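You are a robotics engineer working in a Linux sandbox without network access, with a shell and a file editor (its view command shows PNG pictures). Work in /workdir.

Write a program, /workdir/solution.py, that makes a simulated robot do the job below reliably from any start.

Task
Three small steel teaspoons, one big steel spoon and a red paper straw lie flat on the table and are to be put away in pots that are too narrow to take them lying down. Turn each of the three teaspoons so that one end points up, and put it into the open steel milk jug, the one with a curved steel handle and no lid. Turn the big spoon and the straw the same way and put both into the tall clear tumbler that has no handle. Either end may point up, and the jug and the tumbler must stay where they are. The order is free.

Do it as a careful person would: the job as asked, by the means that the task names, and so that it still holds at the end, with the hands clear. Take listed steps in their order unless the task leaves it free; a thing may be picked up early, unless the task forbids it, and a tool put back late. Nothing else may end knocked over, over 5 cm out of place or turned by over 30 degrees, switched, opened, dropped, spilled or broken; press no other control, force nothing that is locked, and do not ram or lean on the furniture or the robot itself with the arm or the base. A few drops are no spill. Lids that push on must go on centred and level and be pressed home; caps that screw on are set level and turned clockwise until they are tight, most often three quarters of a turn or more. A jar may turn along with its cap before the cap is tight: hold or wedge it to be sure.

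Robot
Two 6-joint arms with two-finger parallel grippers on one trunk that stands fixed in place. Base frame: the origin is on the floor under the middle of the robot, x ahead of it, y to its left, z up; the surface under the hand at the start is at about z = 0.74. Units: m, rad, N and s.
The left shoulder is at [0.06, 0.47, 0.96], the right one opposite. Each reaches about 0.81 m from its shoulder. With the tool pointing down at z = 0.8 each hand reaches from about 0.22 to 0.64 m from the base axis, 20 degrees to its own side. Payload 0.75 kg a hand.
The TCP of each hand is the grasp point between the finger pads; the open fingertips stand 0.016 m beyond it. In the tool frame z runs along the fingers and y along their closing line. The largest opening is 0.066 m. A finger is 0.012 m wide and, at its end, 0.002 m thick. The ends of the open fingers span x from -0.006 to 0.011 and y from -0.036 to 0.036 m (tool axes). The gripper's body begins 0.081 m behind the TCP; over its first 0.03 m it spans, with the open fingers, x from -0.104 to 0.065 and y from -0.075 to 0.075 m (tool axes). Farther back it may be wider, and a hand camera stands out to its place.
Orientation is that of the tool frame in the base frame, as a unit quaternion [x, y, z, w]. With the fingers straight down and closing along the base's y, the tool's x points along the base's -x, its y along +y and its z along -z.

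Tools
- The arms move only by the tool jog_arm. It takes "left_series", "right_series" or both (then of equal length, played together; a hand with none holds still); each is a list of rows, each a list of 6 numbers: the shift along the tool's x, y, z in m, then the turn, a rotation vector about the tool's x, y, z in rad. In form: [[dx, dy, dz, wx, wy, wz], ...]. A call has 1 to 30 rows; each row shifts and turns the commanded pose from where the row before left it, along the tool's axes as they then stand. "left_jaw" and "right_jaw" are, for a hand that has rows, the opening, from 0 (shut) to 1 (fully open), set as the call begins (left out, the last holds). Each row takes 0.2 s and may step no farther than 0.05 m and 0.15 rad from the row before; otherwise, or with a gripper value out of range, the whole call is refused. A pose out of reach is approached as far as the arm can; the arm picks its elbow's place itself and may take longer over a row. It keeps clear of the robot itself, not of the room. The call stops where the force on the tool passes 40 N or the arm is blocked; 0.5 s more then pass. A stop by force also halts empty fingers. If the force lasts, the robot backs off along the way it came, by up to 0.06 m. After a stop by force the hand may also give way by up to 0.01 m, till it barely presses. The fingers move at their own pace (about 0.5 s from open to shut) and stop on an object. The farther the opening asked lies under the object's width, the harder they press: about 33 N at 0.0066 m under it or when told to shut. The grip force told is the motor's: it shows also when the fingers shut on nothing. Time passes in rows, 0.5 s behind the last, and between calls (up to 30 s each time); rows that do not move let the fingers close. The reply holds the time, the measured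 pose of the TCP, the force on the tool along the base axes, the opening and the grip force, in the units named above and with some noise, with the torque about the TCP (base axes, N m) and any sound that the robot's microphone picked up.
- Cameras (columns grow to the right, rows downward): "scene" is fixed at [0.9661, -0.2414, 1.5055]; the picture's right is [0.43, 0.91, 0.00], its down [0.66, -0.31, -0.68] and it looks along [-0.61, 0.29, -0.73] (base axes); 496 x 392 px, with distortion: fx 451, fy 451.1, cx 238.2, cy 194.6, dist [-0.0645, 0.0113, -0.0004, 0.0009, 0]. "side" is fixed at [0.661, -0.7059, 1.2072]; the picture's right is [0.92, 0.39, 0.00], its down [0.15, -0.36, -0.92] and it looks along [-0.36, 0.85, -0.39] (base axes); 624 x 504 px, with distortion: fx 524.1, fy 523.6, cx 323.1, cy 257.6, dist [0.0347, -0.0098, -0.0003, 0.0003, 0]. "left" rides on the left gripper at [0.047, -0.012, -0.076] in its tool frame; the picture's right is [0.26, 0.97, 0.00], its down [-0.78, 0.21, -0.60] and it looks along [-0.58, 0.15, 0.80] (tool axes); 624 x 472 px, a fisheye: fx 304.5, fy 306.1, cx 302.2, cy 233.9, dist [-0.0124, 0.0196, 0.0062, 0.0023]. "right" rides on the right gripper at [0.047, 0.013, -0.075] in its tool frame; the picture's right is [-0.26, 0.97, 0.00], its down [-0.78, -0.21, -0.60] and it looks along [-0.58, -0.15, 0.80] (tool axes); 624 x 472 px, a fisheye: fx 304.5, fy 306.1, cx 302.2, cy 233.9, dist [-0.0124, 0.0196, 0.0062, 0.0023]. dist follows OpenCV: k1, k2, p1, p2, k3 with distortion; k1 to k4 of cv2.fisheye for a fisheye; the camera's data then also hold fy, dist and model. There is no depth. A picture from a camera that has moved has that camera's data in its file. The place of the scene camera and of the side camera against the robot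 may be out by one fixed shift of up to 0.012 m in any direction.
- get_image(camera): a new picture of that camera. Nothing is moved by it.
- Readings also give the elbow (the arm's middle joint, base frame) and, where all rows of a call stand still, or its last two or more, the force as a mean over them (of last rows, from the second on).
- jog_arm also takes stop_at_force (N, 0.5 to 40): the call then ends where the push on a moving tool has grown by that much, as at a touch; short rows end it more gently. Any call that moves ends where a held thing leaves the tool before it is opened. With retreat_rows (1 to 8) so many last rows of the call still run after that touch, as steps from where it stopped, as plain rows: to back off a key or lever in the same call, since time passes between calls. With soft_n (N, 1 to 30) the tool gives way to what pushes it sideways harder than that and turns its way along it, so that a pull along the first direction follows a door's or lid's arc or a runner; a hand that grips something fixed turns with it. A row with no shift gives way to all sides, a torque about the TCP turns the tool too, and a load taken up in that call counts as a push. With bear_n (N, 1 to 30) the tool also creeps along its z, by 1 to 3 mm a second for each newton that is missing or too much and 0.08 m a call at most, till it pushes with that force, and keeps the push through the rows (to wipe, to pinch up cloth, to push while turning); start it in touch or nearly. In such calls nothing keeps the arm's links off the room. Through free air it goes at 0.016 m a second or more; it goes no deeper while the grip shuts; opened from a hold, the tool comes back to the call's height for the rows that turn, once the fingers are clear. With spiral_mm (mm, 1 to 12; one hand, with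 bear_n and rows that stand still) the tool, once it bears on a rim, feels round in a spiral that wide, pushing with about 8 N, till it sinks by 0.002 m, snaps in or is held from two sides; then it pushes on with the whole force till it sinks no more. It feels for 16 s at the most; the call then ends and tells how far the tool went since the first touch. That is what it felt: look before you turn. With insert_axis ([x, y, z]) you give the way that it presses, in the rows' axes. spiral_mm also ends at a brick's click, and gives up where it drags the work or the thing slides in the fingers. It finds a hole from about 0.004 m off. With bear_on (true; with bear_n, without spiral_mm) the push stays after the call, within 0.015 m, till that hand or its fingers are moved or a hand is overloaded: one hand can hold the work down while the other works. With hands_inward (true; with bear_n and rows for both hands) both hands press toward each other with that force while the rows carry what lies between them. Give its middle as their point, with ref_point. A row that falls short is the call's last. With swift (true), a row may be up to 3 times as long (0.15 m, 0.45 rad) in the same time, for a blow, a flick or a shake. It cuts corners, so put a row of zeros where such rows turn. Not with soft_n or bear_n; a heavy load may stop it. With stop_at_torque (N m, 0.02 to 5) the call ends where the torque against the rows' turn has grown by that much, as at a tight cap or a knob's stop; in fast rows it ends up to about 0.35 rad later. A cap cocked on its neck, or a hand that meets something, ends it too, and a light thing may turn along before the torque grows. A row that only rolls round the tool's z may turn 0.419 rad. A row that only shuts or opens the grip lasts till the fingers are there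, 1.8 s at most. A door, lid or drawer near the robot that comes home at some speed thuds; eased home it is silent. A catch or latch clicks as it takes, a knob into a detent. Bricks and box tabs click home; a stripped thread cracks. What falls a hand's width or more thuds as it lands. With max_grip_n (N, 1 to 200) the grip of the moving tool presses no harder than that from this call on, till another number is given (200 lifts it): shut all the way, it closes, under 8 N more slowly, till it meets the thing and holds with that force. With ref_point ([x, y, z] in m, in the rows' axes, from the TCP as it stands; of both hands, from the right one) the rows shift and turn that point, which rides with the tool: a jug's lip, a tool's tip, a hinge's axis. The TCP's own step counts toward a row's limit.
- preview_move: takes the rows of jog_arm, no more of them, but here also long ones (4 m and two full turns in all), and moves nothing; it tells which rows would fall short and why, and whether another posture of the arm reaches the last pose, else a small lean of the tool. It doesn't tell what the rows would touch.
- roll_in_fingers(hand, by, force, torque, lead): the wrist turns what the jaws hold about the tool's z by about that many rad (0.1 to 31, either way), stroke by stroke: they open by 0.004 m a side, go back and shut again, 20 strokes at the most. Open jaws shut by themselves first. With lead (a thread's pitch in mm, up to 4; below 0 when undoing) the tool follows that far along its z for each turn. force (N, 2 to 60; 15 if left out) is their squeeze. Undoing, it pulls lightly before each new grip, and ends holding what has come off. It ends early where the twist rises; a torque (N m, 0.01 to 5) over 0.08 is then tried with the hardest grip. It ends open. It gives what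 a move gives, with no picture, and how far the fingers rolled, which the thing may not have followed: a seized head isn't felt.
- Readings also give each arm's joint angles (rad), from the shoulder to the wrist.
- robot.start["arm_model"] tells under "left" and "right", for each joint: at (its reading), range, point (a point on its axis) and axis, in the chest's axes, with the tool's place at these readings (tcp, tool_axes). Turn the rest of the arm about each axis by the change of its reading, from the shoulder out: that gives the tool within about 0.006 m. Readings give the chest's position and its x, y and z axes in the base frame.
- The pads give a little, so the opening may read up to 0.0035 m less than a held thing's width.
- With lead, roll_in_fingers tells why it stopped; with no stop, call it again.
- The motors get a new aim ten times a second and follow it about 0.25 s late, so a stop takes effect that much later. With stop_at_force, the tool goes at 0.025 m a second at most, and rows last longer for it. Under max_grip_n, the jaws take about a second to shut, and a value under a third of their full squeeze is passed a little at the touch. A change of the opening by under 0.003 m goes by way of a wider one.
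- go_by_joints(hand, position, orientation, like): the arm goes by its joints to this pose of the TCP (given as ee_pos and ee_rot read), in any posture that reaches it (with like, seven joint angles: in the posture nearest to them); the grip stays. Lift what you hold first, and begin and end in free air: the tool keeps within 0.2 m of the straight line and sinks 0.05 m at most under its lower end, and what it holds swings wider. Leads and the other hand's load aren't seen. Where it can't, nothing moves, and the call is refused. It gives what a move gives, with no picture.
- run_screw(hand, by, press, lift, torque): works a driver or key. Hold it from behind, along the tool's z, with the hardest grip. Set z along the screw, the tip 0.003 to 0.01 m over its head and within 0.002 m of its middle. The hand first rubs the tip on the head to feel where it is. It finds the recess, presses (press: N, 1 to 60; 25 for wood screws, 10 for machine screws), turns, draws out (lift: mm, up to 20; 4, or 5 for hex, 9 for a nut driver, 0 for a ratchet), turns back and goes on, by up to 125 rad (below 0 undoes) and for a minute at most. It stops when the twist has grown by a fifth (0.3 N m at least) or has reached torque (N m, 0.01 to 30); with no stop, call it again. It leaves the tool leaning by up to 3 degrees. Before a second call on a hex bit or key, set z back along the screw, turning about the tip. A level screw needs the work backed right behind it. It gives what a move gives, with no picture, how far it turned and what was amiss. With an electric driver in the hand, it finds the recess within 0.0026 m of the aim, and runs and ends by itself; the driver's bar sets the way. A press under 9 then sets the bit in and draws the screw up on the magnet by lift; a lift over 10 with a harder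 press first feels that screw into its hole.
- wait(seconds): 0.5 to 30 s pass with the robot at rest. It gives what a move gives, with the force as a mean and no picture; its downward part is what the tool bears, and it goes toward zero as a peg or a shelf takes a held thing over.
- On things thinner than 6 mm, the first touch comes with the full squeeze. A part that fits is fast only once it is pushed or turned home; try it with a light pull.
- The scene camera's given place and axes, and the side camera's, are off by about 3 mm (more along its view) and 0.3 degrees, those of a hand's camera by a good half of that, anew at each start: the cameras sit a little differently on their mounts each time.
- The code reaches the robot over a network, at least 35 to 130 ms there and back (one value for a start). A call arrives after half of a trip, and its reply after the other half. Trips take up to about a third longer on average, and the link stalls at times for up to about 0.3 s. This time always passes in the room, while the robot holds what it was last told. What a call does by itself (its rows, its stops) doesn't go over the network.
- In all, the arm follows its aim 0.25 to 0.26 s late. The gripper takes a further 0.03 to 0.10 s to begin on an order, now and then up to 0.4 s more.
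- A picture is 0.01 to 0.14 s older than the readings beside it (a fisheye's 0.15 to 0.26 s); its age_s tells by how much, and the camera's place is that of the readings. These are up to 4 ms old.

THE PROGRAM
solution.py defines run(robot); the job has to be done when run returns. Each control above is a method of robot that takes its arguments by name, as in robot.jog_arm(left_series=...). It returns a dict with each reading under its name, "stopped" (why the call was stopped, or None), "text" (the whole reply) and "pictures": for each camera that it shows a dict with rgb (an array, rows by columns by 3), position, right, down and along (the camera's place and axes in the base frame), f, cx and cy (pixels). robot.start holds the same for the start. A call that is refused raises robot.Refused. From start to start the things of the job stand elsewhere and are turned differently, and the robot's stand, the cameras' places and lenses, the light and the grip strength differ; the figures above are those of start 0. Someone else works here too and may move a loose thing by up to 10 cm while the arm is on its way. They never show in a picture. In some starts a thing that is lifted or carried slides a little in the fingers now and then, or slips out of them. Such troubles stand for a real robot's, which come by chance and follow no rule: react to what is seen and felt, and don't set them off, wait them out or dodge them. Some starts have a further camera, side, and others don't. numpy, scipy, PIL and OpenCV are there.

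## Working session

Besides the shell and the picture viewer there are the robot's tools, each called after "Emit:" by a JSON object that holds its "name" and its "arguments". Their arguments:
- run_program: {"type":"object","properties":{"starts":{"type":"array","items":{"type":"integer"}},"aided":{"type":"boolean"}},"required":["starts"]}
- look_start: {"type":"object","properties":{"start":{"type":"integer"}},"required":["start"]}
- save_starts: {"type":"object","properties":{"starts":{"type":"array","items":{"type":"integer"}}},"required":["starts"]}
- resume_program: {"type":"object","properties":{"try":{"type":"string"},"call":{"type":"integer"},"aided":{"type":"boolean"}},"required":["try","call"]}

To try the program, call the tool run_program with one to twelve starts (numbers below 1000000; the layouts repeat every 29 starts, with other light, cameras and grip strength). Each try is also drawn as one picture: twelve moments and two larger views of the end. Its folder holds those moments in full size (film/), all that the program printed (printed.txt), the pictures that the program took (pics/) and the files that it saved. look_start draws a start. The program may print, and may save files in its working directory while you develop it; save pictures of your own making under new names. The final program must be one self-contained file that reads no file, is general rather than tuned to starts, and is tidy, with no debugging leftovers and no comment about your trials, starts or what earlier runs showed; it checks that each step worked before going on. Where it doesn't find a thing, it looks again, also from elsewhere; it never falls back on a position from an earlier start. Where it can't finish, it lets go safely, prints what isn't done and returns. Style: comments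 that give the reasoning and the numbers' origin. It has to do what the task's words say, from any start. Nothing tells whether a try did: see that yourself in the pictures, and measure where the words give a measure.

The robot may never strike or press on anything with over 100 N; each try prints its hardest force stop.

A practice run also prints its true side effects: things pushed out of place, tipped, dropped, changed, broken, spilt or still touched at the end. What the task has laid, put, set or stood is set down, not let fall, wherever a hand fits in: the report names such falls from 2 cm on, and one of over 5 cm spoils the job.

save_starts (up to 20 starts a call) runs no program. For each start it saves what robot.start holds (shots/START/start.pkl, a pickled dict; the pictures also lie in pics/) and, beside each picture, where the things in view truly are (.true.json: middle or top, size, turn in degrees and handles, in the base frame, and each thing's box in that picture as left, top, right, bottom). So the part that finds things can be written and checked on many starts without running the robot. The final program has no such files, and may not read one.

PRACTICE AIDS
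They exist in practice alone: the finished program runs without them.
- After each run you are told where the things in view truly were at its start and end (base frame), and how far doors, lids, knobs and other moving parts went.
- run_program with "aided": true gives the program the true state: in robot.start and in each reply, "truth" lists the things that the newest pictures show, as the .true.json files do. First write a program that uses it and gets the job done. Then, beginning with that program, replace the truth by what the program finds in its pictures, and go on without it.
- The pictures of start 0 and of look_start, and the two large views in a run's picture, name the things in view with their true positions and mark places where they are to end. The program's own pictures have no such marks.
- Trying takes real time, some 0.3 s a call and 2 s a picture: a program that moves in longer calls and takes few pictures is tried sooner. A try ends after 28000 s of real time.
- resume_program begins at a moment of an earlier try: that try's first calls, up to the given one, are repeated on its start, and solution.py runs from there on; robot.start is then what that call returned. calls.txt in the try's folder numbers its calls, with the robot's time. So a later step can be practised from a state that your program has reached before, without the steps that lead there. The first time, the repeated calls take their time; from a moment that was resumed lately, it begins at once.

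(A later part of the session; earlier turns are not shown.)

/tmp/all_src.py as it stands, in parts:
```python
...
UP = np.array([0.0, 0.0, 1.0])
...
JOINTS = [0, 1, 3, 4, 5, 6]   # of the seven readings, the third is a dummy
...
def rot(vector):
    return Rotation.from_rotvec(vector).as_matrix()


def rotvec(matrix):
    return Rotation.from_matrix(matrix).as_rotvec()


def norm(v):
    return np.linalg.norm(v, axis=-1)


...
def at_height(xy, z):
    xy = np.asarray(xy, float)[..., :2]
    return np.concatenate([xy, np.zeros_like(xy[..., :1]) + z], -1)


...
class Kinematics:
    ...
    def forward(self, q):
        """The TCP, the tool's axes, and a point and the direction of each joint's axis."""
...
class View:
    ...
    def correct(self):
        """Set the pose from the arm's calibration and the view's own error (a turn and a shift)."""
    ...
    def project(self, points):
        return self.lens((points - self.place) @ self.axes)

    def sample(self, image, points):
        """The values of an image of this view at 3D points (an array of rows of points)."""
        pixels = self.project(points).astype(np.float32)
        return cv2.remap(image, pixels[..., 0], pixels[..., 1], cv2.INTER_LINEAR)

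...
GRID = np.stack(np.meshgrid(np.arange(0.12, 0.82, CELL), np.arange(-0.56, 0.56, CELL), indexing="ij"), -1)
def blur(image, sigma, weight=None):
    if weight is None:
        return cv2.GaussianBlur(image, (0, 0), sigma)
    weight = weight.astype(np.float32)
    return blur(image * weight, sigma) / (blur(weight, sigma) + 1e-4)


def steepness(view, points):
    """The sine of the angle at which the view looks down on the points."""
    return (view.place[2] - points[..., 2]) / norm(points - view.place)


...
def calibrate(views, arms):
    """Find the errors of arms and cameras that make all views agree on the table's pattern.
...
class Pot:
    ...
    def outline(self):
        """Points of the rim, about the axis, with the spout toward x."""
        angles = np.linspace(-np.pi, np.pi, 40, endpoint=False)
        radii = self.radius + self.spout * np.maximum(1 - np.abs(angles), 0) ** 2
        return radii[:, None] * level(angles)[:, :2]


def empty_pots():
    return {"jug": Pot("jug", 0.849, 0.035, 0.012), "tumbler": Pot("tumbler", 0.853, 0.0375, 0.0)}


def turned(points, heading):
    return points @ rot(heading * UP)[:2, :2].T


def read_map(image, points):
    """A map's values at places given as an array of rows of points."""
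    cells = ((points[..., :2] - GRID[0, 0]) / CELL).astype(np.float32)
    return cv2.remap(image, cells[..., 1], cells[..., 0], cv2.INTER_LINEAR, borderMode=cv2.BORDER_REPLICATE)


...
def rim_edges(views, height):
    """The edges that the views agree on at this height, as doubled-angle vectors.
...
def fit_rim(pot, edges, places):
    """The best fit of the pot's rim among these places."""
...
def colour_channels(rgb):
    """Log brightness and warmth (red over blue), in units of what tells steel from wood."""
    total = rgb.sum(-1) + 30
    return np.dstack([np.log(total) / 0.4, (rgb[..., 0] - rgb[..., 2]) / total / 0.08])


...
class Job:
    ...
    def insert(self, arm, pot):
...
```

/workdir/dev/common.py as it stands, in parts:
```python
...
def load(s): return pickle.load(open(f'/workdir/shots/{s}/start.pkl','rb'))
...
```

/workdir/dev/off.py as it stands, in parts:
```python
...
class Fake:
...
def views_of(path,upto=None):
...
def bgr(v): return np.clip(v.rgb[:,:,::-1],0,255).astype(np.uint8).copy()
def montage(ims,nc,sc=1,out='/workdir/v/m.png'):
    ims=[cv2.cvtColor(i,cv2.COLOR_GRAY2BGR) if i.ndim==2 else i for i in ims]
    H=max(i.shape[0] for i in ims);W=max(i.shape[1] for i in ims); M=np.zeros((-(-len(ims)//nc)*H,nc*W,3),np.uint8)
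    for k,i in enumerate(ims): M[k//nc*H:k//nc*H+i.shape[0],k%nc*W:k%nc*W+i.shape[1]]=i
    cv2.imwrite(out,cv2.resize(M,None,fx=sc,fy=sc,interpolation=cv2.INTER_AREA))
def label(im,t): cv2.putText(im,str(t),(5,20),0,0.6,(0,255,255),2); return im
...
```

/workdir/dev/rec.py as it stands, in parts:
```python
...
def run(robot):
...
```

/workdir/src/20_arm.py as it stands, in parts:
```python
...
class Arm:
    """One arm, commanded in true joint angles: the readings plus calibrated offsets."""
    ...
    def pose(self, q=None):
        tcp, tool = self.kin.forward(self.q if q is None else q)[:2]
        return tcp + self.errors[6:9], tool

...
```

```bash
cd /workdir; cat dev/off.py; cat dev/common.py; python3 - <<E
import pickle,numpy as np
np.set_printoptions(precision=2,suppress=True,linewidth=200)
S=pickle.load(open('runs/008_start6/state.pkl','rb'))
for n,a,aim,rd,drag,trim,cq in S['post'][:75]:
    print(n-1,a[0],'aim-rd',np.degrees(aim-rd),'cmd-rd',np.degrees(cq-rd),'drag',np.degrees(drag))
E
```

```text
"""offline helpers: rebuild views from a log"""
import sys,glob,pickle,numpy as np,cv2,time
src=''.join(open(f).read() for f in sorted(glob.glob('/workdir/src/*.py')))
exec(compile(src,'/tmp/all_src.py','exec')); open('/tmp/all_src.py','w').write(src)
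np.set_printoptions(precision=3,suppress=True,linewidth=200)
class Fake:
    def __init__(s,start): s.start=start
def views_of(path,upto=None):
    L=pickle.load(open(path,'rb')); S=L[0][2]; arms=[Arm(Fake(S),h) for h in('left','right')]; by={a.name:a for a in arms}
    V=[]; T={}; fixed={}
    def add(r,n):
        for c,p in r['pictures'].items():
            v=View(p,arms,by.get(c),np.zeros(6) if c in by else fixed.setdefault(c,np.zeros(6))); v.cam=c; v.call=n; v.truth=r.get('truth'); V.append(v)
        for t in r.get('truth',[]): T.setdefault((t['name'],tuple(t['centre'])),t)
    add(S,0)
    for n,(c,kw,r) in enumerate(L[1:upto],1):
        if c=='get_image': add(r,n)
        elif 'left_ee_pos' in r:
            for a in arms: a.note(r)
    return arms,V,list(T.values())
def bgr(v): return np.clip(v.rgb[:,:,::-1],0,255).astype(np.uint8).copy()
def montage(ims,nc,sc=1,out='/workdir/v/m.png'):
    ims=[cv2.cvtColor(i,cv2.COLOR_GRAY2BGR) if i.ndim==2 else i for i in ims]
    H=max(i.shape[0] for i in ims);W=max(i.shape[1] for i in ims); M=np.zeros((-(-len(ims)//nc)*H,nc*W,3),np.uint8)
    for k,i in enumerate(ims): M[k//nc*H:k//nc*H+i.shape[0],k%nc*W:k%nc*W+i.shape[1]]=i
    cv2.imwrite(out,cv2.resize(M,None,fx=sc,fy=sc,interpolation=cv2.INTER_AREA))
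def label(im,t): cv2.putText(im,str(t),(5,20),0,0.6,(0,255,255),2); return im
def load_cal(s):
    d=f"/workdir/runs/005_start{s}" if isinstance(s,int) else "/workdir/runs/"+s
    arms,V,T=views_of(d+"/log.pkl")
    ea,ev=pickle.load(open(d+"/cal.pkl",'rb'))
    for a,e in zip(arms,ea): a.errors[:]=e
    for v,e in zip(V,ev): v.error[:]=e
    for v in V: v.correct()
    return arms,V,T
import json,glob,pickle,numpy as np,cv2
from scipy.spatial.transform import Rotation as Rot
def load(s): return pickle.load(open(f'/workdir/shots/{s}/start.pkl','rb'))
def truth(s):
    T={}
    for f in sorted(glob.glob(f'/workdir/shots/{s}/pics/*.true.json')):
        for t in json.load(open(f))['things']:
            T.setdefault((t['name'],tuple(t['centre'])),t)
    return list(T.values())
def project(p,P,R=None,C=None):
    if R is None: R=np.array([p['right'],p['down'],p['along']]).T
    if C is None: C=np.array(p['position'])
    X=(np.asarray(P,float)-C)@R
    d=p.get('dist',[0]*5); fx=p['f']; fy=p.get('fy',fx)
    if p.get('model')=='fisheye':
        r=np.hypot(X[...,0],X[...,1])+1e-12; th=np.arctan2(r,X[...,2]); t2=th*th
        td=th*(1+t2*(d[0]+t2*(d[1]+t2*(d[2]+t2*d[3]))))
        x=X[...,0]/r*td; y=X[...,1]/r*td
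    else:
        x=X[...,0]/X[...,2]; y=X[...,1]/X[...,2]; r2=x*x+y*y
        k=1+r2*(d[0]+r2*(d[1]+r2*d[4]))
        x,y=x*k+2*d[2]*x*y+d[3]*(r2+2*x*x), y*k+d[2]*(r2+2*y*y)+2*d[3]*x*y
    return np.stack([fx*x+p['cx'],fy*y+p['cy']],-1)
def ortho(p,z,x0=0.1,x1=0.9,y0=-0.5,y1=0.5,res=0.001,R=None,C=None):
    xs=np.arange(x0,x1,res); ys=np.arange(y0,y1,res)
    X,Y=np.meshgrid(xs,ys,indexing='ij')
    uv=project(p,np.stack([X,Y,X*0+z],-1),R,C).astype(np.float32)
    return cv2.remap(p['rgb'],uv[...,0],uv[...,1],cv2.INTER_CUBIC)
3 r aim-rd [-0.05 -0.33  0.1  -0.07 -0.    0.06] cmd-rd [-0.29 -1.32  0.45  0.25 -0.3  -0.33] drag [-0.2  -0.85  0.55  0.3  -0.3  -0.35]
4 l aim-rd [ 0.09  0.56 -0.37 -0.1   0.25 -0.  ] cmd-rd [-0.11 -0.04 -1.08  0.2   0.55 -0.35] drag [-0.2   0.85 -0.55  0.3   0.3  -0.35]
7 l aim-rd [-0.03 -0.24  0.28 -0.05 -0.45 -0.05] cmd-rd [-0.23 -2.66 -0.45 -0.36 -0.75 -0.4 ] drag [-0.2  -0.85 -0.55 -0.3  -0.3  -0.35]
10 l aim-rd [-0.01 -0.22 -0.25  0.05  0.05 -0.17] cmd-rd [-0.21 -2.52  0.12  0.34 -0.25 -0.52] drag [-0.2  -0.85  0.55  0.3  -0.3  -0.35]
13 l aim-rd [-0.15 -0.19 -0.19  0.1  -0.23 -0.36] cmd-rd [ 0.05 -2.23  0.17 -0.22 -0.54 -0.69] drag [ 0.2  -0.85  0.55 -0.3  -0.3  -0.35]
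17 l aim-rd [ 0.04 -0.19  0.33 -0.16 -0.43 -0.35] cmd-rd [-0.16 -0.35 -0.39  0.14 -0.13  0.  ] drag [-0.2   0.85 -0.55  0.3   0.3   0.35]
20 l aim-rd [ 0.13 -0.14 -0.25 -0.21 -0.19  0.24] cmd-rd [-0.08 -1.15  0.11  0.09  0.11 -0.12] drag [-0.2  -0.85  0.55  0.3   0.3  -0.35]
23 r aim-rd [-0.05  0.66 -0.75 -0.12  0.14  0.03] cmd-rd [ 0.15  0.06 -1.47  0.17  0.44  0.37] drag [ 0.2   0.85 -0.55  0.3   0.3   0.35]
26 r aim-rd [ 0.07  0.31 -0.33 -0.01  0.12  0.04] cmd-rd [-0.14 -2.1  -1.07 -0.31 -0.17 -0.32] drag [-0.2  -0.85 -0.55 -0.3  -0.3  -0.35]
29 r aim-rd [ 0.08  0.05 -0.75 -0.1   0.3   0.2 ] cmd-rd [-0.14 -2.21 -0.44  0.22  0.03 -0.16] drag [-0.2  -0.85  0.55  0.3  -0.3  -0.35]
32 r aim-rd [ 0.   -0.18 -0.19  0.05  0.1  -0.38] cmd-rd [ 0.23 -2.19  0.12 -0.19 -0.16 -0.78] drag [ 0.2  -0.85  0.55 -0.3  -0.3  -0.35]
36 r aim-rd [ 0.13 -0.22  0.13 -0.3  -0.13  0.03] cmd-rd [-0.06 -0.38 -0.6  -0.01  0.18  0.39] drag [-0.2   0.85 -0.55  0.3   0.3   0.35]
39 r aim-rd [-0.16 -0.16 -0.24 -0.07 -0.   -0.17] cmd-rd [-0.4  -1.15  0.11  0.25  0.3  -0.56] drag [-0.2  -0.85  0.55  0.3   0.3  -0.35]
45 r aim-rd [-0.2  -0.2  -0.13  0.05 -0.07 -0.2 ] cmd-rd [-0.44 -1.16  0.22  0.37  0.23 -0.59] drag [-0.2  -0.85  0.55  0.3   0.3  -0.35]
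46 l aim-rd [ 0.36  0.31  0.07  0.01 -0.34  0.34] cmd-rd [ 0.56 -0.04 -0.65 -0.29 -0.65  0.69] drag [ 0.2   0.85 -0.55 -0.3  -0.3   0.35]
49 l aim-rd [ 0.19  0.15  0.11  0.17 -0.05 -0.06] cmd-rd [ 0.39 -0.22 -0.61 -0.13  0.25  0.29] drag [ 0.2   0.85 -0.55 -0.3   0.3   0.35]
50 l aim-rd [-0.1  -0.15 -0.21  0.19 -0.27 -0.63] cmd-rd [ 0.1  -0.52  0.21 -0.11 -0.57 -0.28] drag [ 0.2   0.85  0.55 -0.3  -0.3   0.35]
51 l aim-rd [-0.04 -0.15 -0.21 -0.33  0.59  0.81] cmd-rd [-0.12 -0.94 -0.38 -0.1   0.07 -0.04] drag [ 0.    0.54  0.13  0.08 -0.3  -0.35]
52 l aim-rd [ 0.19 -0.15  0.19  0.48 -0.27 -0.4 ] cmd-rd [-0.01 -1.37 -0.57  0.07  0.28  0.1 ] drag [-0.08  0.24 -0.29 -0.3   0.3   0.35]
53 l aim-rd [ 0.19  0.41  0.23  0.08 -0.4  -0.22] cmd-rd [-0.01 -0.2  -0.61 -0.33 -0.45  0.27] drag [-0.08  0.85 -0.38 -0.3  -0.3   0.35]
54 l aim-rd [ 0.3   0.41  0.23  0.71 -0.4  -0.74] cmd-rd [ 0.11 -0.2  -0.61  0.3  -0.45 -0.25] drag [-0.08  0.85 -0.38 -0.3  -0.3   0.35]
55 l aim-rd [ 0.3  -0.2   0.4  -0.03  0.04  0.14] cmd-rd [ 0.1  -2.51 -0.21  0.16  0.59 -0.07] drag [-0.09 -0.85 -0.14  0.3   0.3  -0.35]
56 l aim-rd [ 0.3  -0.03  0.29 -0.06 -0.06 -0.3 ] cmd-rd [ 0.1  -2.33 -0.77  0.13  0.5  -0.5 ] drag [-0.09 -0.85 -0.55  0.3   0.3  -0.35]
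57 l aim-rd [ 0.18  0.56  0.03 -0.11  0.04  0.02] cmd-rd [-0.01 -0.33 -0.73 -0.43 -0.27 -0.31] drag [-0.2   0.85 -0.55 -0.3  -0.3  -0.35]
58 r aim-rd [-0.2   1.03 -0.61  0.28  0.17  0.17] cmd-rd [-0.02 -0.07 -1.45  0.59 -0.08 -0.18] drag [ 0.2   0.85 -0.55  0.3  -0.3  -0.35]
61 l aim-rd [ 0.22  0.48  0.14 -0.74 -0.17  0.51] cmd-rd [ 0.02 -0.55 -0.61 -0.46 -0.48  0.18] drag [-0.2   0.85 -0.55  0.3  -0.3  -0.35]
64 l aim-rd [ 0.09  0.69 -0.42  0.42  0.09 -0.44] cmd-rd [-0.11 -0.38 -1.18  0.71  0.37 -0.77] drag [-0.2   0.85 -0.55  0.3   0.3  -0.35]
65 l aim-rd [ 0.09  0.12 -0.01  0.02 -0.09 -0.03] cmd-rd [ 0.12 -0.4  -1.11  0.64  0.27 -0.72] drag [-0.03  0.85 -0.55  0.3   0.3  -0.35]
66 l aim-rd [ 0.02  0.19 -0.09 -0.82  0.38  0.51] cmd-rd [ 0.29 -0.31 -0.07 -0.81  0.14  0.54] drag [ 0.2   0.85  0.55 -0.3  -0.3   0.35]
67 l aim-rd [-0.1  -0.14  0.36 -0.68  0.19  0.65] cmd-rd [ 0.17 -0.64  0.39 -0.67 -0.05  0.67] drag [ 0.2   0.85  0.55 -0.3  -0.3   0.35]
70 l aim-rd [-0.16 -0.2   0.25 -0.28  0.19  0.13] cmd-rd [ 0.12 -0.7   0.28 -0.27 -0.05  0.16] drag [ 0.2   0.85  0.55 -0.3  -0.3   0.35]
71 l aim-rd [-0.16 -0.51  0.12 -0.31 -0.1   0.2 ] cmd-rd [ 0.1  -2.7  -0.98  0.31  0.26 -0.49] drag [ 0.19 -0.85 -0.55  0.3   0.3  -0.35]
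74 r aim-rd [ 0.2  -0.08 -0.36 -0.07  0.1  -0.09] cmd-rd [-0.04 -1.05 -0.01 -0.35  0.4   0.22] drag [-0.2  -0.85  0.55 -0.3   0.3   0.35]
75 l aim-rd [-0.05 -0.48  0.07  0.33 -0.11 -0.5 ] cmd-rd [-0.26 -2.25  0.47  0.61  0.18 -0.15] drag [-0.2  -0.85  0.55  0.3   0.3   0.35]
78 l aim-rd [ 0.12 -0.37 -0.12 -0.06 -0.3  -0.24] cmd-rd [ 0.31 -2.14  0.28  0.23 -0.29  0.11] drag [ 0.2  -0.85  0.55  0.3   0.02  0.35]
79 l aim-rd [-0.05  0.03 -0.47  0.13 -0.    0.31] cmd-rd [ 0.14 -0.04 -0.03  0.41 -0.31 -0.04] drag [ 0.2   0.85  0.55  0.3  -0.3  -0.35]
80 l aim-rd [ 0.01 -0.26  0.62  0.13  0.11 -0.73] cmd-rd [ 0.06 -0.3  -0.26  0.52 -0.2  -0.22] drag [ 0.1   0.85 -0.39  0.3  -0.3   0.26]
81 l aim-rd [ 0.12 -0.26 -0.41 -0.45  0.11  0.76] cmd-rd [ 0.19 -1.02  0.15  0.04  0.12  0.08] drag [ 0.11  0.34  0.55  0.3  -0.07 -0.35]
82 l aim-rd [ 0.13  0.73 -0.49  0.3  -0.57  0.16] cmd-rd [ 0.22  0.48 -0.17  0.79 -0.79 -0.53] drag [ 0.13  0.85  0.3   0.3  -0.3  -0.35]
83 l aim-rd [ 0.13  0.73 -0.49 -0.62 -0.34  0.85] cmd-rd [ 0.22  0.48 -0.17 -0.13 -0.56  0.16] drag [ 0.13  0.85  0.3   0.3  -0.3  -0.35]
84 l aim-rd [ 0.02 -0.36 -0.42  0.11 -0.03  0.14] cmd-rd [ 0.13 -2.31  0.14  0.    0.35  0.16] drag [ 0.16 -0.85  0.55 -0.3   0.3   0.35]
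85 l aim-rd [ 0.02 -0.39  0.01  0.01  0.01  0.19] cmd-rd [ 0.16 -2.33 -0.58 -0.1   0.39  0.21] drag [ 0.18 -0.85 -0.55 -0.3   0.3   0.35]
86 l aim-rd [-0.07  0.32  0.04 -0.29 -0.26 -0.45] cmd-rd [ 0.14 -0.59 -0.71 -0.61 -0.57 -0.08] drag [ 0.2   0.85 -0.55 -0.3  -0.3   0.35]
87 r aim-rd [-0.04  0.88 -0.53  0.02  0.1  -0.07] cmd-rd [ 0.14 -0.24 -1.38  0.33 -0.15 -0.41] drag [ 0.2   0.85 -0.55  0.3  -0.3  -0.35]
90 l aim-rd [ 0.08  0.8  -0.37  0.18  0.2  -0.35] cmd-rd [-0.12 -0.25 -1.13  0.46 -0.11 -0.68] drag [-0.2   0.85 -0.55  0.3  -0.3  -0.35]
93 l aim-rd [ 0.06  0.79 -0.43  0.25  0.04 -0.24] cmd-rd [-0.14 -0.35 -1.19  0.53  0.33 -0.58] drag [-0.2   0.85 -0.55  0.3   0.3  -0.35]
94 l aim-rd [ 0.06 -0.01  0.55 -1.02 -0.36  0.68] cmd-rd [ 0.04 -0.51 -0.56 -0.53 -0.04  0.14] drag [-0.07  0.85 -0.55  0.3   0.3  -0.35]
95 l aim-rd [ 0.22  0.36 -0.39 -0.77  0.59  0.41] cmd-rd [ 0.47 -0.11 -0.38 -0.9   0.31  0.59] drag [ 0.2   0.85  0.55 -0.3  -0.3   0.35]
96 l aim-rd [-0.11  0.22  0.01 -0.65  0.2   0.36] cmd-rd [ 0.14 -0.24  0.02 -0.78 -0.07  0.54] drag [ 0.2   0.85  0.55 -0.3  -0.3   0.35]
99 l aim-rd [-0.11  0.11 -0.11 -0.25  0.26 -0.16] cmd-rd [ 0.14 -0.35 -0.09 -0.38 -0.02  0.02] drag [ 0.2   0.85  0.55 -0.3  -0.3   0.35]
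100 l aim-rd [-0.17 -0.85  0.3  -0.52  0.08  0.32] cmd-rd [ 0.07 -3.01 -0.81 -0.04  0.4  -0.22] drag [ 0.18 -0.85 -0.55  0.3   0.3  -0.35]
103 r aim-rd [-0.31  0.09 -0.64  0.16  0.33 -0.09] cmd-rd [-0.55 -0.87 -0.3  -0.12  0.63  0.22] drag [-0.2  -0.85  0.55 -0.3   0.3   0.35]
104 l aim-rd [-0.01  0.13 -0.36 -0.26 -0.48 -0.04] cmd-rd [ 0.19 -0.7   0.01  0.05 -0.18  0.31] drag [0.2  0.85 0.55 0.3  0.3  0.35]
107 l aim-rd [ 0.01 -0.65  0.32 -0.58 -0.44  0.29] cmd-rd [ 0.21 -3.14  0.69 -0.28 -0.74 -0.06] drag [ 0.2  -0.85  0.55  0.3  -0.3  -0.35]
108 l aim-rd [-0.11  0.46 -0.34  0.08 -0.05 -0.17] cmd-rd [ 0.09 -0.33  0.05 -0.22 -0.35  0.17] drag [ 0.19  0.85  0.55 -0.3  -0.3   0.35]
109 l aim-rd [ 0.01 -0.11  0.06 -0.03  0.07 -0.17] cmd-rd [-0.09 -0.54 -0.51 -0.1  -0.28 -0.31] drag [-0.02  0.85 -0.14 -0.13 -0.3   0.  ]
110 l aim-rd [ 0.18  0.46  0.15 -0.41 -0.57  0.74] cmd-rd [ 0.07  0.04 -0.5  -0.64 -0.91  0.95] drag [-0.02  0.85 -0.22 -0.3  -0.3   0.35]
111 l aim-rd [0. 0. 0. 0. 0. 0.] cmd-rd [ 0.  0.  0.  0. -0. -0.] drag [0. 0. 0. 0. 0. 0.]
112 l aim-rd [ 0.12  0.89  0.25 -0.32 -0.31  0.09] cmd-rd [ 0.13 -1.61 -0.48 -0.02 -0.01 -0.26] drag [ 0.01 -0.85 -0.55  0.3   0.3  -0.35]
113 l aim-rd [ 0.48  0.65  0.71 -0.51 -0.6   0.28] cmd-rd [ 0.28 -1.64  0.   -0.21 -0.3  -0.07] drag [-0.2  -0.85 -0.55  0.3   0.3  -0.35]
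116 l aim-rd [ 0.53  0.4   1.18 -0.54 -0.84  0.49] cmd-rd [ 0.33 -2.    0.45 -0.84 -1.14  0.14] drag [-0.2  -0.85 -0.55 -0.3  -0.3  -0.35]
119 l aim-rd [ 0.69  0.41  0.1  -0.9  -0.27  0.29] cmd-rd [ 0.48 -1.87  0.47 -0.61 -0.58 -0.06] drag [-0.2  -0.85  0.55  0.3  -0.3  -0.35]
122 l aim-rd [ 0.14  1.14  0.19 -1.82 -0.08  1.24] cmd-rd [ 0.34 -0.87  0.55 -2.14 -0.4   0.91] drag [ 0.2  -0.85  0.55 -0.3  -0.3  -0.35]
126 l aim-rd [ 0.51  0.95  0.12 -0.84 -0.29  0.69] cmd-rd [ 0.31  0.81 -0.61 -0.54  0.01  1.04] drag [-0.2   0.85 -0.55  0.3   0.3   0.35]
129 l aim-rd [ 1.35  0.27  0.01 -1.07 -0.34  1.24] cmd-rd [ 1.14 -0.72  0.37 -0.77 -0.04  0.88] drag [-0.2  -0.85  0.55  0.3   0.3  -0.35]
132 r aim-rd [-0.43  0.24 -0.4  -0.54  0.46 -0.28] cmd-rd [-0.24 -0.32 -1.11 -0.25  0.76  0.06] drag [ 0.2   0.85 -0.55  0.3   0.3   0.35]
135 r aim-rd [-0.19 -0.67  0.08 -0.14 -0.02  0.11] cmd-rd [-0.39 -3.04 -0.66 -0.44 -0.32 -0.25] drag [-0.2  -0.85 -0.55 -0.3  -0.3  -0.35]
138 r aim-rd [-0.11 -0.27 -0.83 -0.2   0.58  0.12] cmd-rd [-0.32 -2.49 -0.51  0.12  0.31 -0.24] drag [-0.2  -0.85  0.55  0.3  -0.3  -0.35]
141 r aim-rd [-0.44 -0.34 -0.31 -0.39  0.03 -0.07] cmd-rd [-0.22 -2.31  0.   -0.63 -0.23 -0.47] drag [ 0.2  -0.85  0.55 -0.3  -0.3  -0.35]
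145 r aim-rd [-0.25 -0.43 -0.19 -0.33  0.3   0.02] cmd-rd [-0.45 -0.56 -0.91 -0.05  0.61  0.38] drag [-0.2   0.85 -0.55  0.3   0.3   0.35]
148 r aim-rd [-0.48 -0.31 -0.76 -0.24  0.1  -0.31] cmd-rd [-0.72 -1.27 -0.41  0.08  0.4  -0.71] drag [-0.2  -0.85  0.55  0.3   0.3  -0.35]
154 l aim-rd [ 0.03  2.18 -0.65  0.03  0.09 -0.15] cmd-rd [ 0.24  1.34 -1.38 -0.27 -0.21  0.2 ] drag [ 0.2   0.85 -0.55 -0.3  -0.3   0.35]
157 l aim-rd [ 0.23  0.85 -0.32 -0.3   0.01  0.27] cmd-rd [ 0.03 -1.65  0.05  0.   -0.3  -0.08] drag [-0.2  -0.85  0.55  0.3  -0.3  -0.35]
158 l aim-rd [ 0.35  1.51  0.07 -0.12 -0.16 -0.12] cmd-rd [ 0.15  0.71  0.46 -0.42 -0.46  0.23] drag [-0.2   0.85  0.55 -0.3  -0.3   0.35]
159 l aim-rd [-0.11  0.31 -0.22 -0.23  0.3   0.51] cmd-rd [ 0.36  0.72  0.23 -0.63 -0.13  0.54] drag [ 0.2   0.85  0.55 -0.3  -0.3   0.12]
```

```bash
cd /workdir; cat > dev/t_sag.py <<'E'
import sys; sys.path.insert(0,'/workdir/dev')
from off import *
def ik(kin,tcp,tool,q):
    q=q.copy()
    for _ in range(6):
        p,R,pts,ax=kin.forward(q)
        J=np.vstack([np.cross(ax,p-pts).T,ax.T]); e=np.r_[tcp-p,rotvec(tool@R.T)]
        q+=np.linalg.solve(J.T@J+1e-8*np.eye(6),J.T@e)
    return q
D=[]
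for d in sys.argv[1:]:
    L=pickle.load(open(d+'/log.pkl','rb')); S=L[0][2]; arms={h:Arm(Fake(S),h) for h in('left','right')}; cmd={}; cq={}; run={}
    for n,(c,kw,r) in enumerate(L[1:],1):
        if c=='go_by_joints':
            h=kw['hand']; cmd[h]=(np.array(kw['position']),Rotation.from_quat(kw['orientation']).as_matrix()); cq[h]=ik(arms[h].kin,*cmd[h],np.array(r[h+'_joint angles'])[JOINTS]); run[h]=np.zeros(6)
        if c=='jog_arm':
            h='left' if 'left_series' in kw else 'right'
            if r['stopped']: cmd.pop(h,None)
            if h not in cmd: continue
            p,R=cmd[h]
            for row in kw[h+'_series']:
                p=p+R@row[:3]; R=R@rot(np.array(row[3:])); q=ik(arms[h].kin,p,R,cq[h]); run[h]=np.clip(run[h]+q-cq[h],-0.03,0.03); cq[h]=q
            cmd[h]=p,R
            rd=np.array(r[h+'_joint angles'])[JOINTS]; tcp,tool,pts,ax=arms[h].kin.forward(rd)
            if tcp[2]<0.77: continue
            lev=np.array([[np.cross(P-pts[j],-UP)@ax[j] for P in (pts[2],pts[4],tcp)] for j in range(6)])
            D.append((d,h,cq[h]-rd,run[h].copy(),lev,tool[2]))
pickle.dump(D,open('/tmp/sag.pkl','wb')); print(len(D))
E
export OMP_NUM_THREADS=1; timeout 500 python3 dev/t_sag.py runs/005_start* runs/007_start* runs/008_start6
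cat > dev/t_sag2.py <<'E'
import pickle,numpy as np
np.set_printoptions(precision=2,suppress=True,linewidth=200)
D=pickle.load(open('/tmp/sag.pkl','rb'))
E=np.degrees([d[2] for d in D]); run=np.array([d[3] for d in D]); lev=np.array([d[4] for d in D]); names=np.array([d[0]+d[1] for d in D])
for j in range(6):
    for s in (1,-1):
        m=run[:,j]*s>0.029
        for nm,X in (('const',np.zeros((len(D),0))),('tcp',lev[:,j,2:]),('mid',lev[:,j,1:].mean(1)[:,None]),('all',lev[:,j] if j==1 else lev[:,j,1:])):
            if j==0 and nm!='const': continue
            if j>2 and nm in('mid','all'): continue
            A=np.column_stack([np.ones(m.sum()),X[m]]); c=np.linalg.lstsq(A,E[m,j],rcond=None)[0]; r=E[m,j]-A@c
            per=[r[names[m]==n].mean() for n in np.unique(names[m])]
            print(j,s,nm,m.sum(),c,'rms %.2f per-arm %.2f'%(r.std(),np.std(per)))
E
python3 dev/t_sag2.py
```

```text
119
0 1 const 23 [0.1] rms 0.23 per-arm 0.16
0 -1 const 58 [-0.22] rms 0.19 per-arm 0.09
1 1 const 49 [-0.48] rms 0.37 per-arm 0.38
1 1 tcp 49 [ 0.82 -2.28] rms 0.29 per-arm 0.25
1 1 mid 49 [ 1.14 -3.08] rms 0.31 per-arm 0.30
1 1 all 49 [-0.12 -6.01  4.83 -2.47] rms 0.24 per-arm 0.19
1 -1 const 49 [-2.13] rms 0.68 per-arm 0.12
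1 -1 tcp 49 [-0.37 -4.36] rms 0.26 per-arm 0.04
1 -1 mid 49 [-0.27 -4.91] rms 0.21 per-arm 0.03
1 -1 all 49 [-1.61 -4.56  0.51 -0.97] rms 0.19 per-arm 0.04
2 1 const 52 [0.1] rms 0.26 per-arm 0.11
2 1 tcp 52 [0.07 0.09] rms 0.26 per-arm 0.11
2 1 mid 52 [0.07 0.12] rms 0.26 per-arm 0.11
2 1 all 52 [ 0.08 -0.06  0.1 ] rms 0.26 per-arm 0.11
2 -1 const 56 [-0.87] rms 0.37 per-arm 0.16
2 -1 tcp 56 [-0.96  0.27] rms 0.37 per-arm 0.16
2 -1 mid 56 [-1.01  0.45] rms 0.37 per-arm 0.16
2 -1 all 56 [-0.56 -1.38  0.26] rms 0.37 per-arm 0.16
3 1 const 66 [0.17] rms 0.28 per-arm 0.09
3 1 tcp 66 [ 0.18 -1.01] rms 0.28 per-arm 0.09
3 -1 const 44 [-0.49] rms 0.29 per-arm 0.06
3 -1 tcp 44 [-0.32 -2.96] rms 0.25 per-arm 0.07
4 1 const 51 [0.33] rms 0.29 per-arm 0.13
4 1 tcp 51 [ 0.33 -0.35] rms 0.29 per-arm 0.13
4 -1 const 53 [-0.25] rms 0.31 per-arm 0.15
4 -1 tcp 53 [-0.25  1.16] rms 0.30 per-arm 0.16
5 1 const 52 [0.25] rms 0.24 per-arm 0.09
5 1 tcp 52 [   0.27 1334.66] rms 0.24 per-arm 0.08
5 -1 const 58 [-0.4] rms 0.30 per-arm 0.09
5 -1 tcp 58 [  -0.38 2628.58] rms 0.29 per-arm 0.08
```

```bash
cd /workdir; cat > dev/run_views.py <<'E'
from off import *
def load_run(name):
    d='/workdir/runs/'+name
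    arms,V,T=views_of(d+'/log.pkl'); S=pickle.load(open(d+'/state.pkl','rb'))
    for a,e in zip(arms,S['arms']): a.errors[:]=e
    for v in V:
        if v.cam in S['fixed']: v.error[:]=S['fixed'][v.cam]
        v.correct()
    return arms,{(v.call if v.call else v.cam):v for v in V},S
def pose_in(v,name):
    arm,rd,gap=[s for s in v.states if s[0].name==name][0]
    return arm.pose(rd+arm.errors[:6])
def dots(im,v,P,col,r=1,sc=1):
    for p in v.project(np.asarray(P,float)): cv2.circle(im,(int((p[0]+.5)*sc),int((p[1]+.5)*sc)),r,col,-1)
E
cat > dev/t_hold.py <<'E'
import sys; sys.path.insert(0,'/workdir/dev')
from run_views import *
arms,V,S=load_run(sys.argv[1]); ims=[]
for e in S['ev']:
    if e[0]!='sight_hold': continue
    v=V[e[1]-1]; h='left' if v.cam=='right' else 'right'; tcp,tool=pose_in(v,h)
    im=cv2.resize(bgr(v),None,fx=2,fy=2,interpolation=cv2.INTER_CUBIC)
    for d,col in ((e[3][0],(255,0,0)),(e[4],(0,0,255))):
        dots(im,v,tcp+np.array([d['tip'],d['top']])@tool.T,col,3,2)
    dots(im,v,[tcp,tcp+tool[:,2]*0.016],(0,255,0),2,2)
    t=min(v.truth,key=lambda t:norm(np.array(t['centre'])-tcp+[0,0,0.05]))
    print(e[1],t['name'],'true centre in tool',(np.array(t['centre'])-tcp)@tool*1000,'nominal',(e[3][0]['tip']+e[3][0]['top'])*500,'seen',(e[4]['tip']+e[4]['top'])*500,t.get('tilt'))
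    c=(v.project(tcp-[0,0,0.07])*2).astype(int); x0=max(0,c[0]-200); y0=max(0,c[1]-230)
    ims.append(im[y0:y0+500,x0:x0+400])
montage(ims,5 if len(ims)<6 else 4,0.9)
E
python3 dev/t_hold.py 008_start6
```

```text
64 teaspoon true centre in tool [-41.792  -0.134  27.424] nominal [-44.438  -0.     26.887] seen [-40.011   0.     31.958] 92
93 teaspoon true centre in tool [-50.501   0.793  23.306] nominal [-48.019   0.     27.192] seen [-64.507   0.     34.533] 85
172 teaspoon true centre in tool [-49.841   0.253  22.492] nominal [-48.4     0.     27.044] seen [-48.246   0.     26.09 ] 85
202 dessert spoon true centre in tool [-40.205  -1.958   7.374] nominal [-48.167  -0.     17.535] seen [-43.429   0.     13.016] 83
231 paper straw true centre in tool [-40.88   -2.299   6.048] nominal [-40.377   0.      9.726] seen [-49.461   0.     11.499] 84
```

View /workdir/v/m.png

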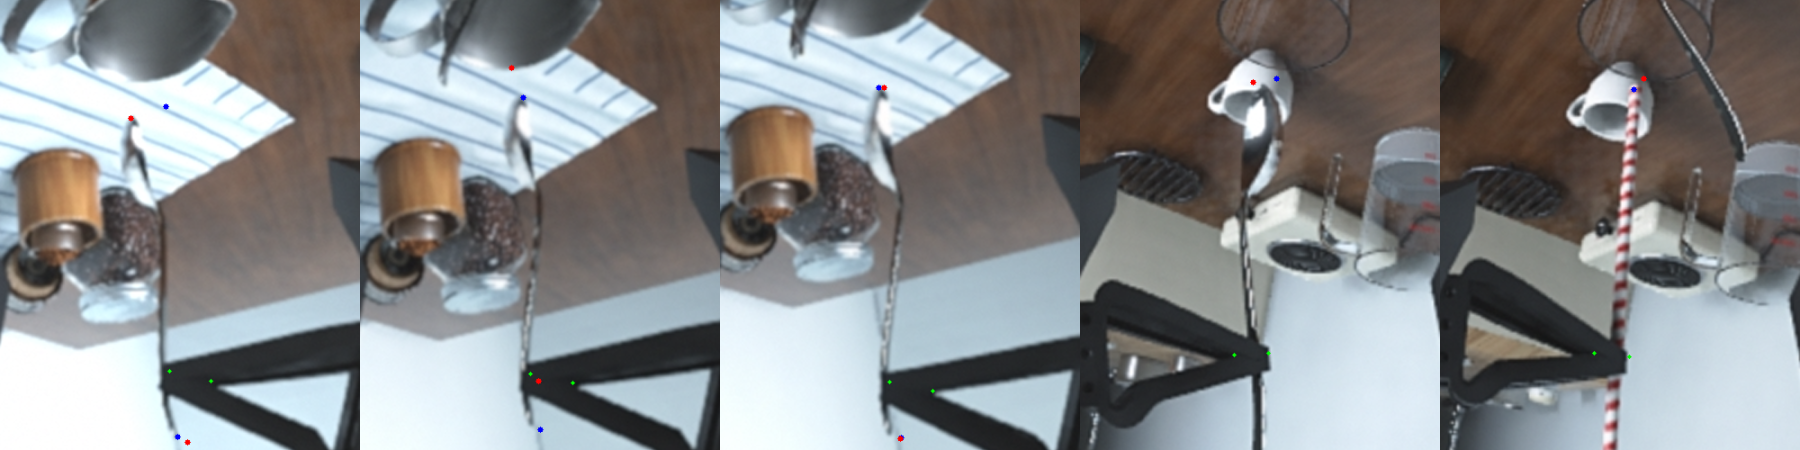

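```bash
cd /workdir; cat > dev/t_hold2.py <<'E'
import sys; sys.path.insert(0,'/workdir/dev')
from run_views import *
arms,V,S=load_run(sys.argv[1]); ims=[]
for e in S['ev']:
    if e[0]!='sight_hold': continue
    v=V[e[1]-1]; u=V[e[1]-4]; h='left' if v.cam=='right' else 'right'; tcp,tool=pose_in(v,h)
    first, second = (colour_channels(blur(view.rgb, 0.8)) for view in (u,v))
    change = norm(first - second - np.median(first - second, (0, 1))).astype(np.float32)
    change = change ** 2 / (change ** 2 + 0.3 ** 2)
    print(np.degrees(u.reading-v.reading), cv2.phaseCorrelate(first[...,0].astype(float),second[...,0].astype(float)))
    im=cv2.resize((change*255).astype(np.uint8),None,fx=2,fy=2)
    c=(v.project(tcp-[0,0,0.07])*2).astype(int); x0=max(0,c[0]-200); y0=max(0,c[1]-230)
    ims.append(im[y0:y0+500,x0:x0+400])
montage(ims,5 if len(ims)<6 else 4,0.9)
E
python3 dev/t_hold2.py 008_start6
```

```text
[ 0.     0.     0.115 -0.115  0.115  0.115] ((0.42402703177526746, -0.4114044023071699), 0.6900370026092095)
[0.    0.    0.115 0.    0.    0.   ] ((0.46127559139773666, -0.39786662536309336), 0.6883839562590881)
[ 0.    -0.115  0.057  0.     0.     0.   ] ((0.4148974762362627, -0.2779366617822632), 0.7045370713348388)
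[-0.057 -0.115  0.115  0.     0.057  0.   ] ((0.46842675482901086, -0.3545133332973478), 0.804410105841395)
[ 0.    -0.115  0.057  0.     0.115  0.   ] ((0.5269193890665065, -0.17209071835722511), 0.8116283801122239)
```

View /workdir/v/m.png

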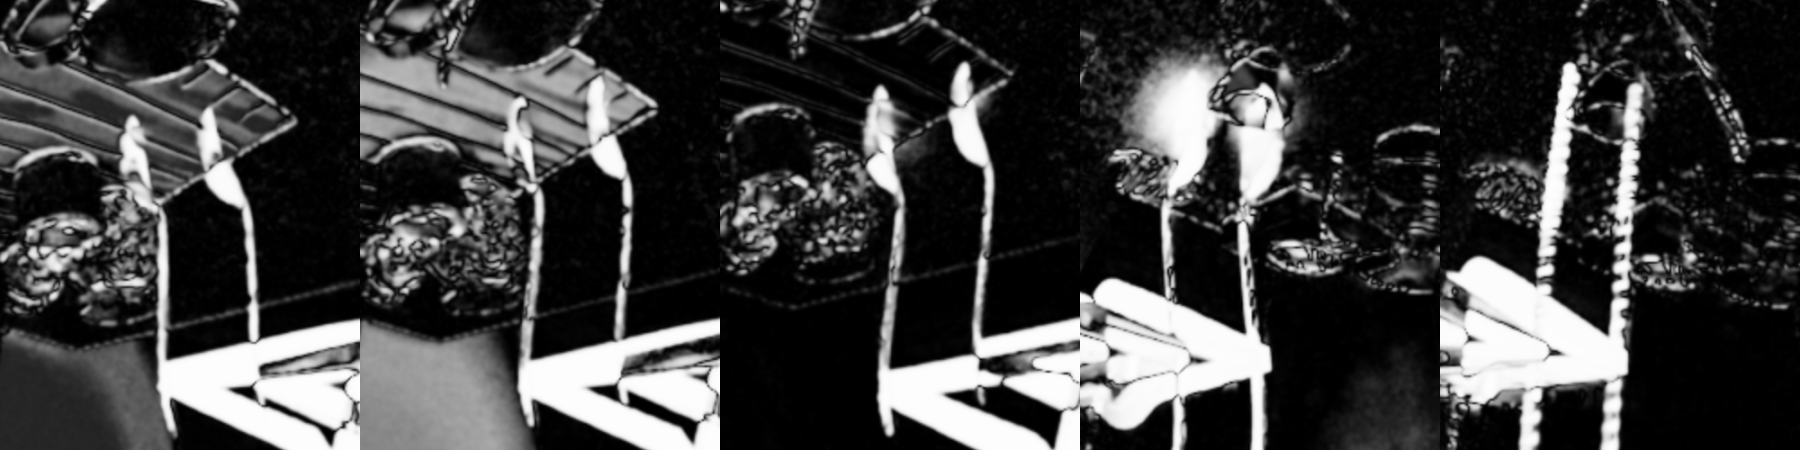

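```bash
cd /workdir; cat > dev/t_pot.py <<'E'
import sys,os; sys.path.insert(0,'/workdir/dev')
from off import *
name=sys.argv[1]; d='/workdir/runs/'+name
arms,V,T=views_of(d+'/log.pkl',46)
if not os.path.exists(d+'/cal.pkl'):
    print(calibrate([v for v in V if v.call],arms)); pickle.dump(([a.errors for a in arms],[v.error for v in V]),open(d+'/cal.pkl','wb'))
ea,ev=pickle.load(open(d+"/cal.pkl",'rb'))
for a,e in zip(arms,ea): a.errors[:]=e
for v,e in zip(V,ev): v.error[:]=e
for v in V: v.correct()
V=[v for v in V if v.call]
print([(t['name'],t['centre'],t.get('yaw')) for t in T if 'jug' in t['name'] or 'tumb' in t['name']])
ims=[]
c=np.array([t['centre'] for t in T if 'jug' in t['name'] or 'tumb' in t['name']]).mean(0)
g=np.stack(np.meshgrid(np.arange(-0.1,0.1,0.0007),np.arange(-0.12,0.12,0.0007),indexing='ij'),-1)+c[:2]
for v in V:
    ims.append(label(np.clip(v.sample(v.rgb,at_height(g,0.851))[:,:,::-1],0,255).astype(np.uint8).copy(),f'{v.cam} {steepness(v,at_height(c,0.85)):.2f}'))
e=rim_edges(V,0.851); ims.append(np.clip(read_map(norm(e),g)*400,0,255).astype(np.uint8))
montage(ims,5)
E
export OMP_NUM_THREADS=1; timeout 300 python3 dev/t_pot.py 008_start6
```

```text
0.7858166189111748
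[('steel milk jug', [0.568, 0.064, 0.795], -2.0), ('tall tumbler', [0.614, -0.053, 0.798], 136.0), ('measuring jug', [0.88, -0.21, 0.812], -150.0)]
```

View /workdir/v/m.png

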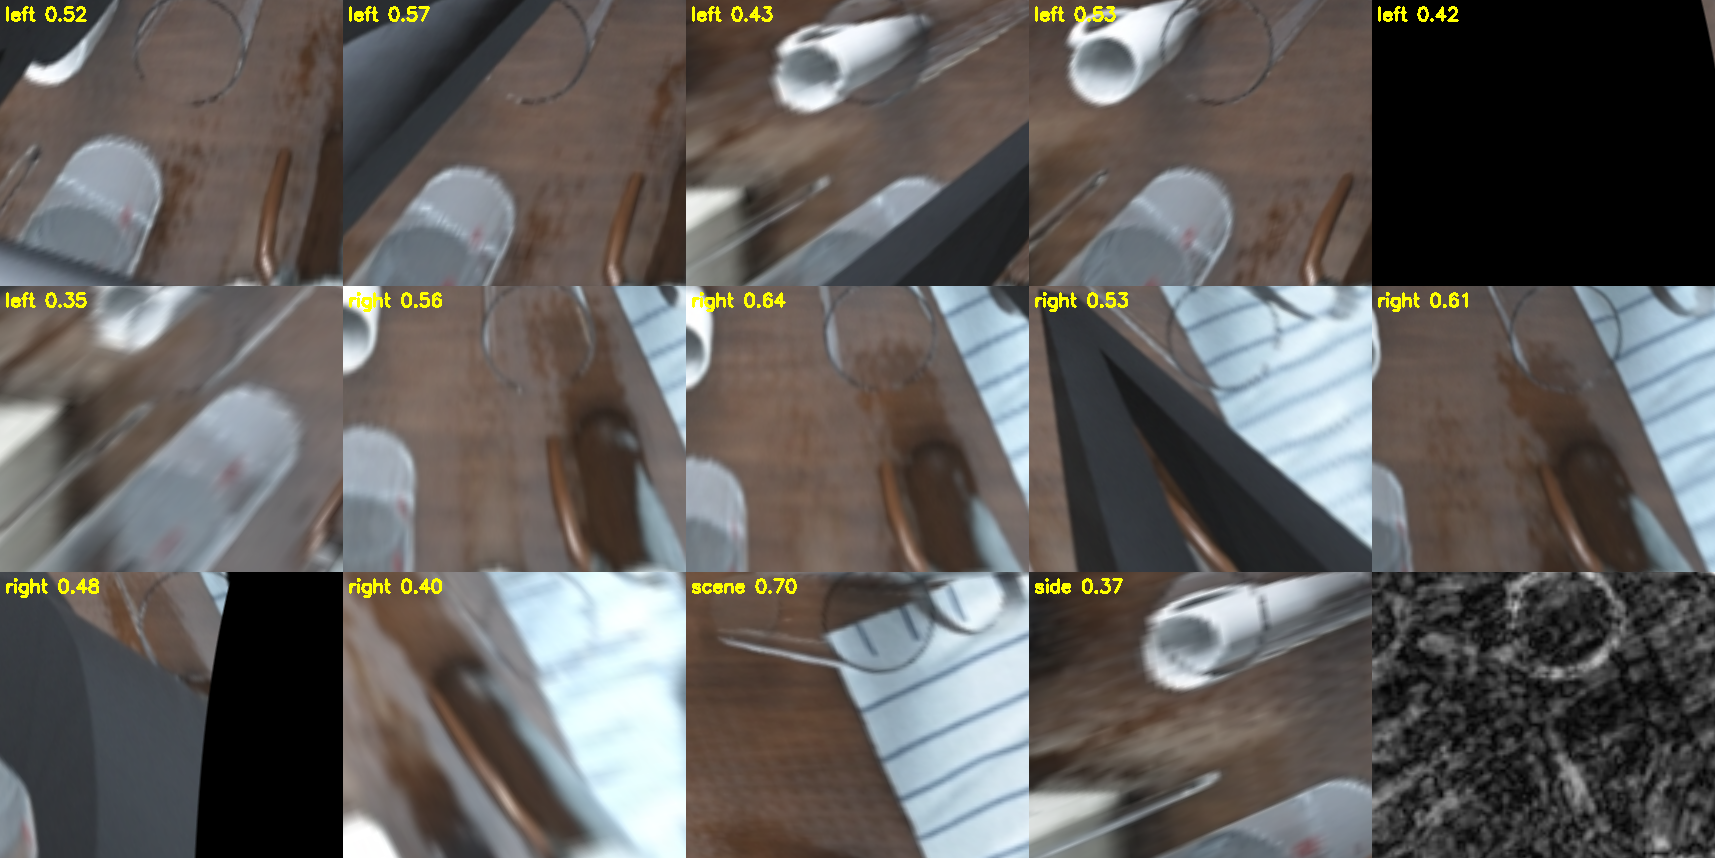

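```bash
cd /workdir; sed -i "s/if 'jug' in t\['name'\] or 'tumb'/if 'milk jug' in t['name'] or 'tumb'/g" dev/t_pot.py
python3 - <<'E'
s=open('/workdir/dev/t_pot.py').read()
s=s.replace("montage(ims,5)","""pots=empty_pots(); places=GRID[::2,::2].reshape(-1,2); places=places[(places[:,0]>0.22)&(abs(places[:,1])<0.48)]
for p in pots.values():
    sc,p.place,p.heading=fit_rim(p,e,places); print(p.name,sc,p.place,p.heading); places=places[norm(places-p.place)>0.07]
    for im in ims[:-1]:
        for q in (p.place+turned(p.outline(),p.heading)-g[0,0])[::2]/0.0007: cv2.circle(im,(int(q[1]),int(q[0])),1,(0,0,255),-1)
print('next',fit_rim(p,e,places))
montage(ims,5)""")
open('/workdir/dev/t_pot.py','w').write(s)
E
export OMP_NUM_THREADS=1; timeout 300 python3 dev/t_pot.py 008_start6
```

```text
[('steel milk jug', [0.568, 0.064, 0.795], -2.0), ('tall tumbler', [0.614, -0.053, 0.798], 136.0)]
jug 0.15824470086226602 [0.553 0.065] 3.29375
tumbler 0.1290529605400936 [ 0.619 -0.052] 0.0
next (0.07968579847446106, array([0.742, 0.304]), np.float64(0.0))
```

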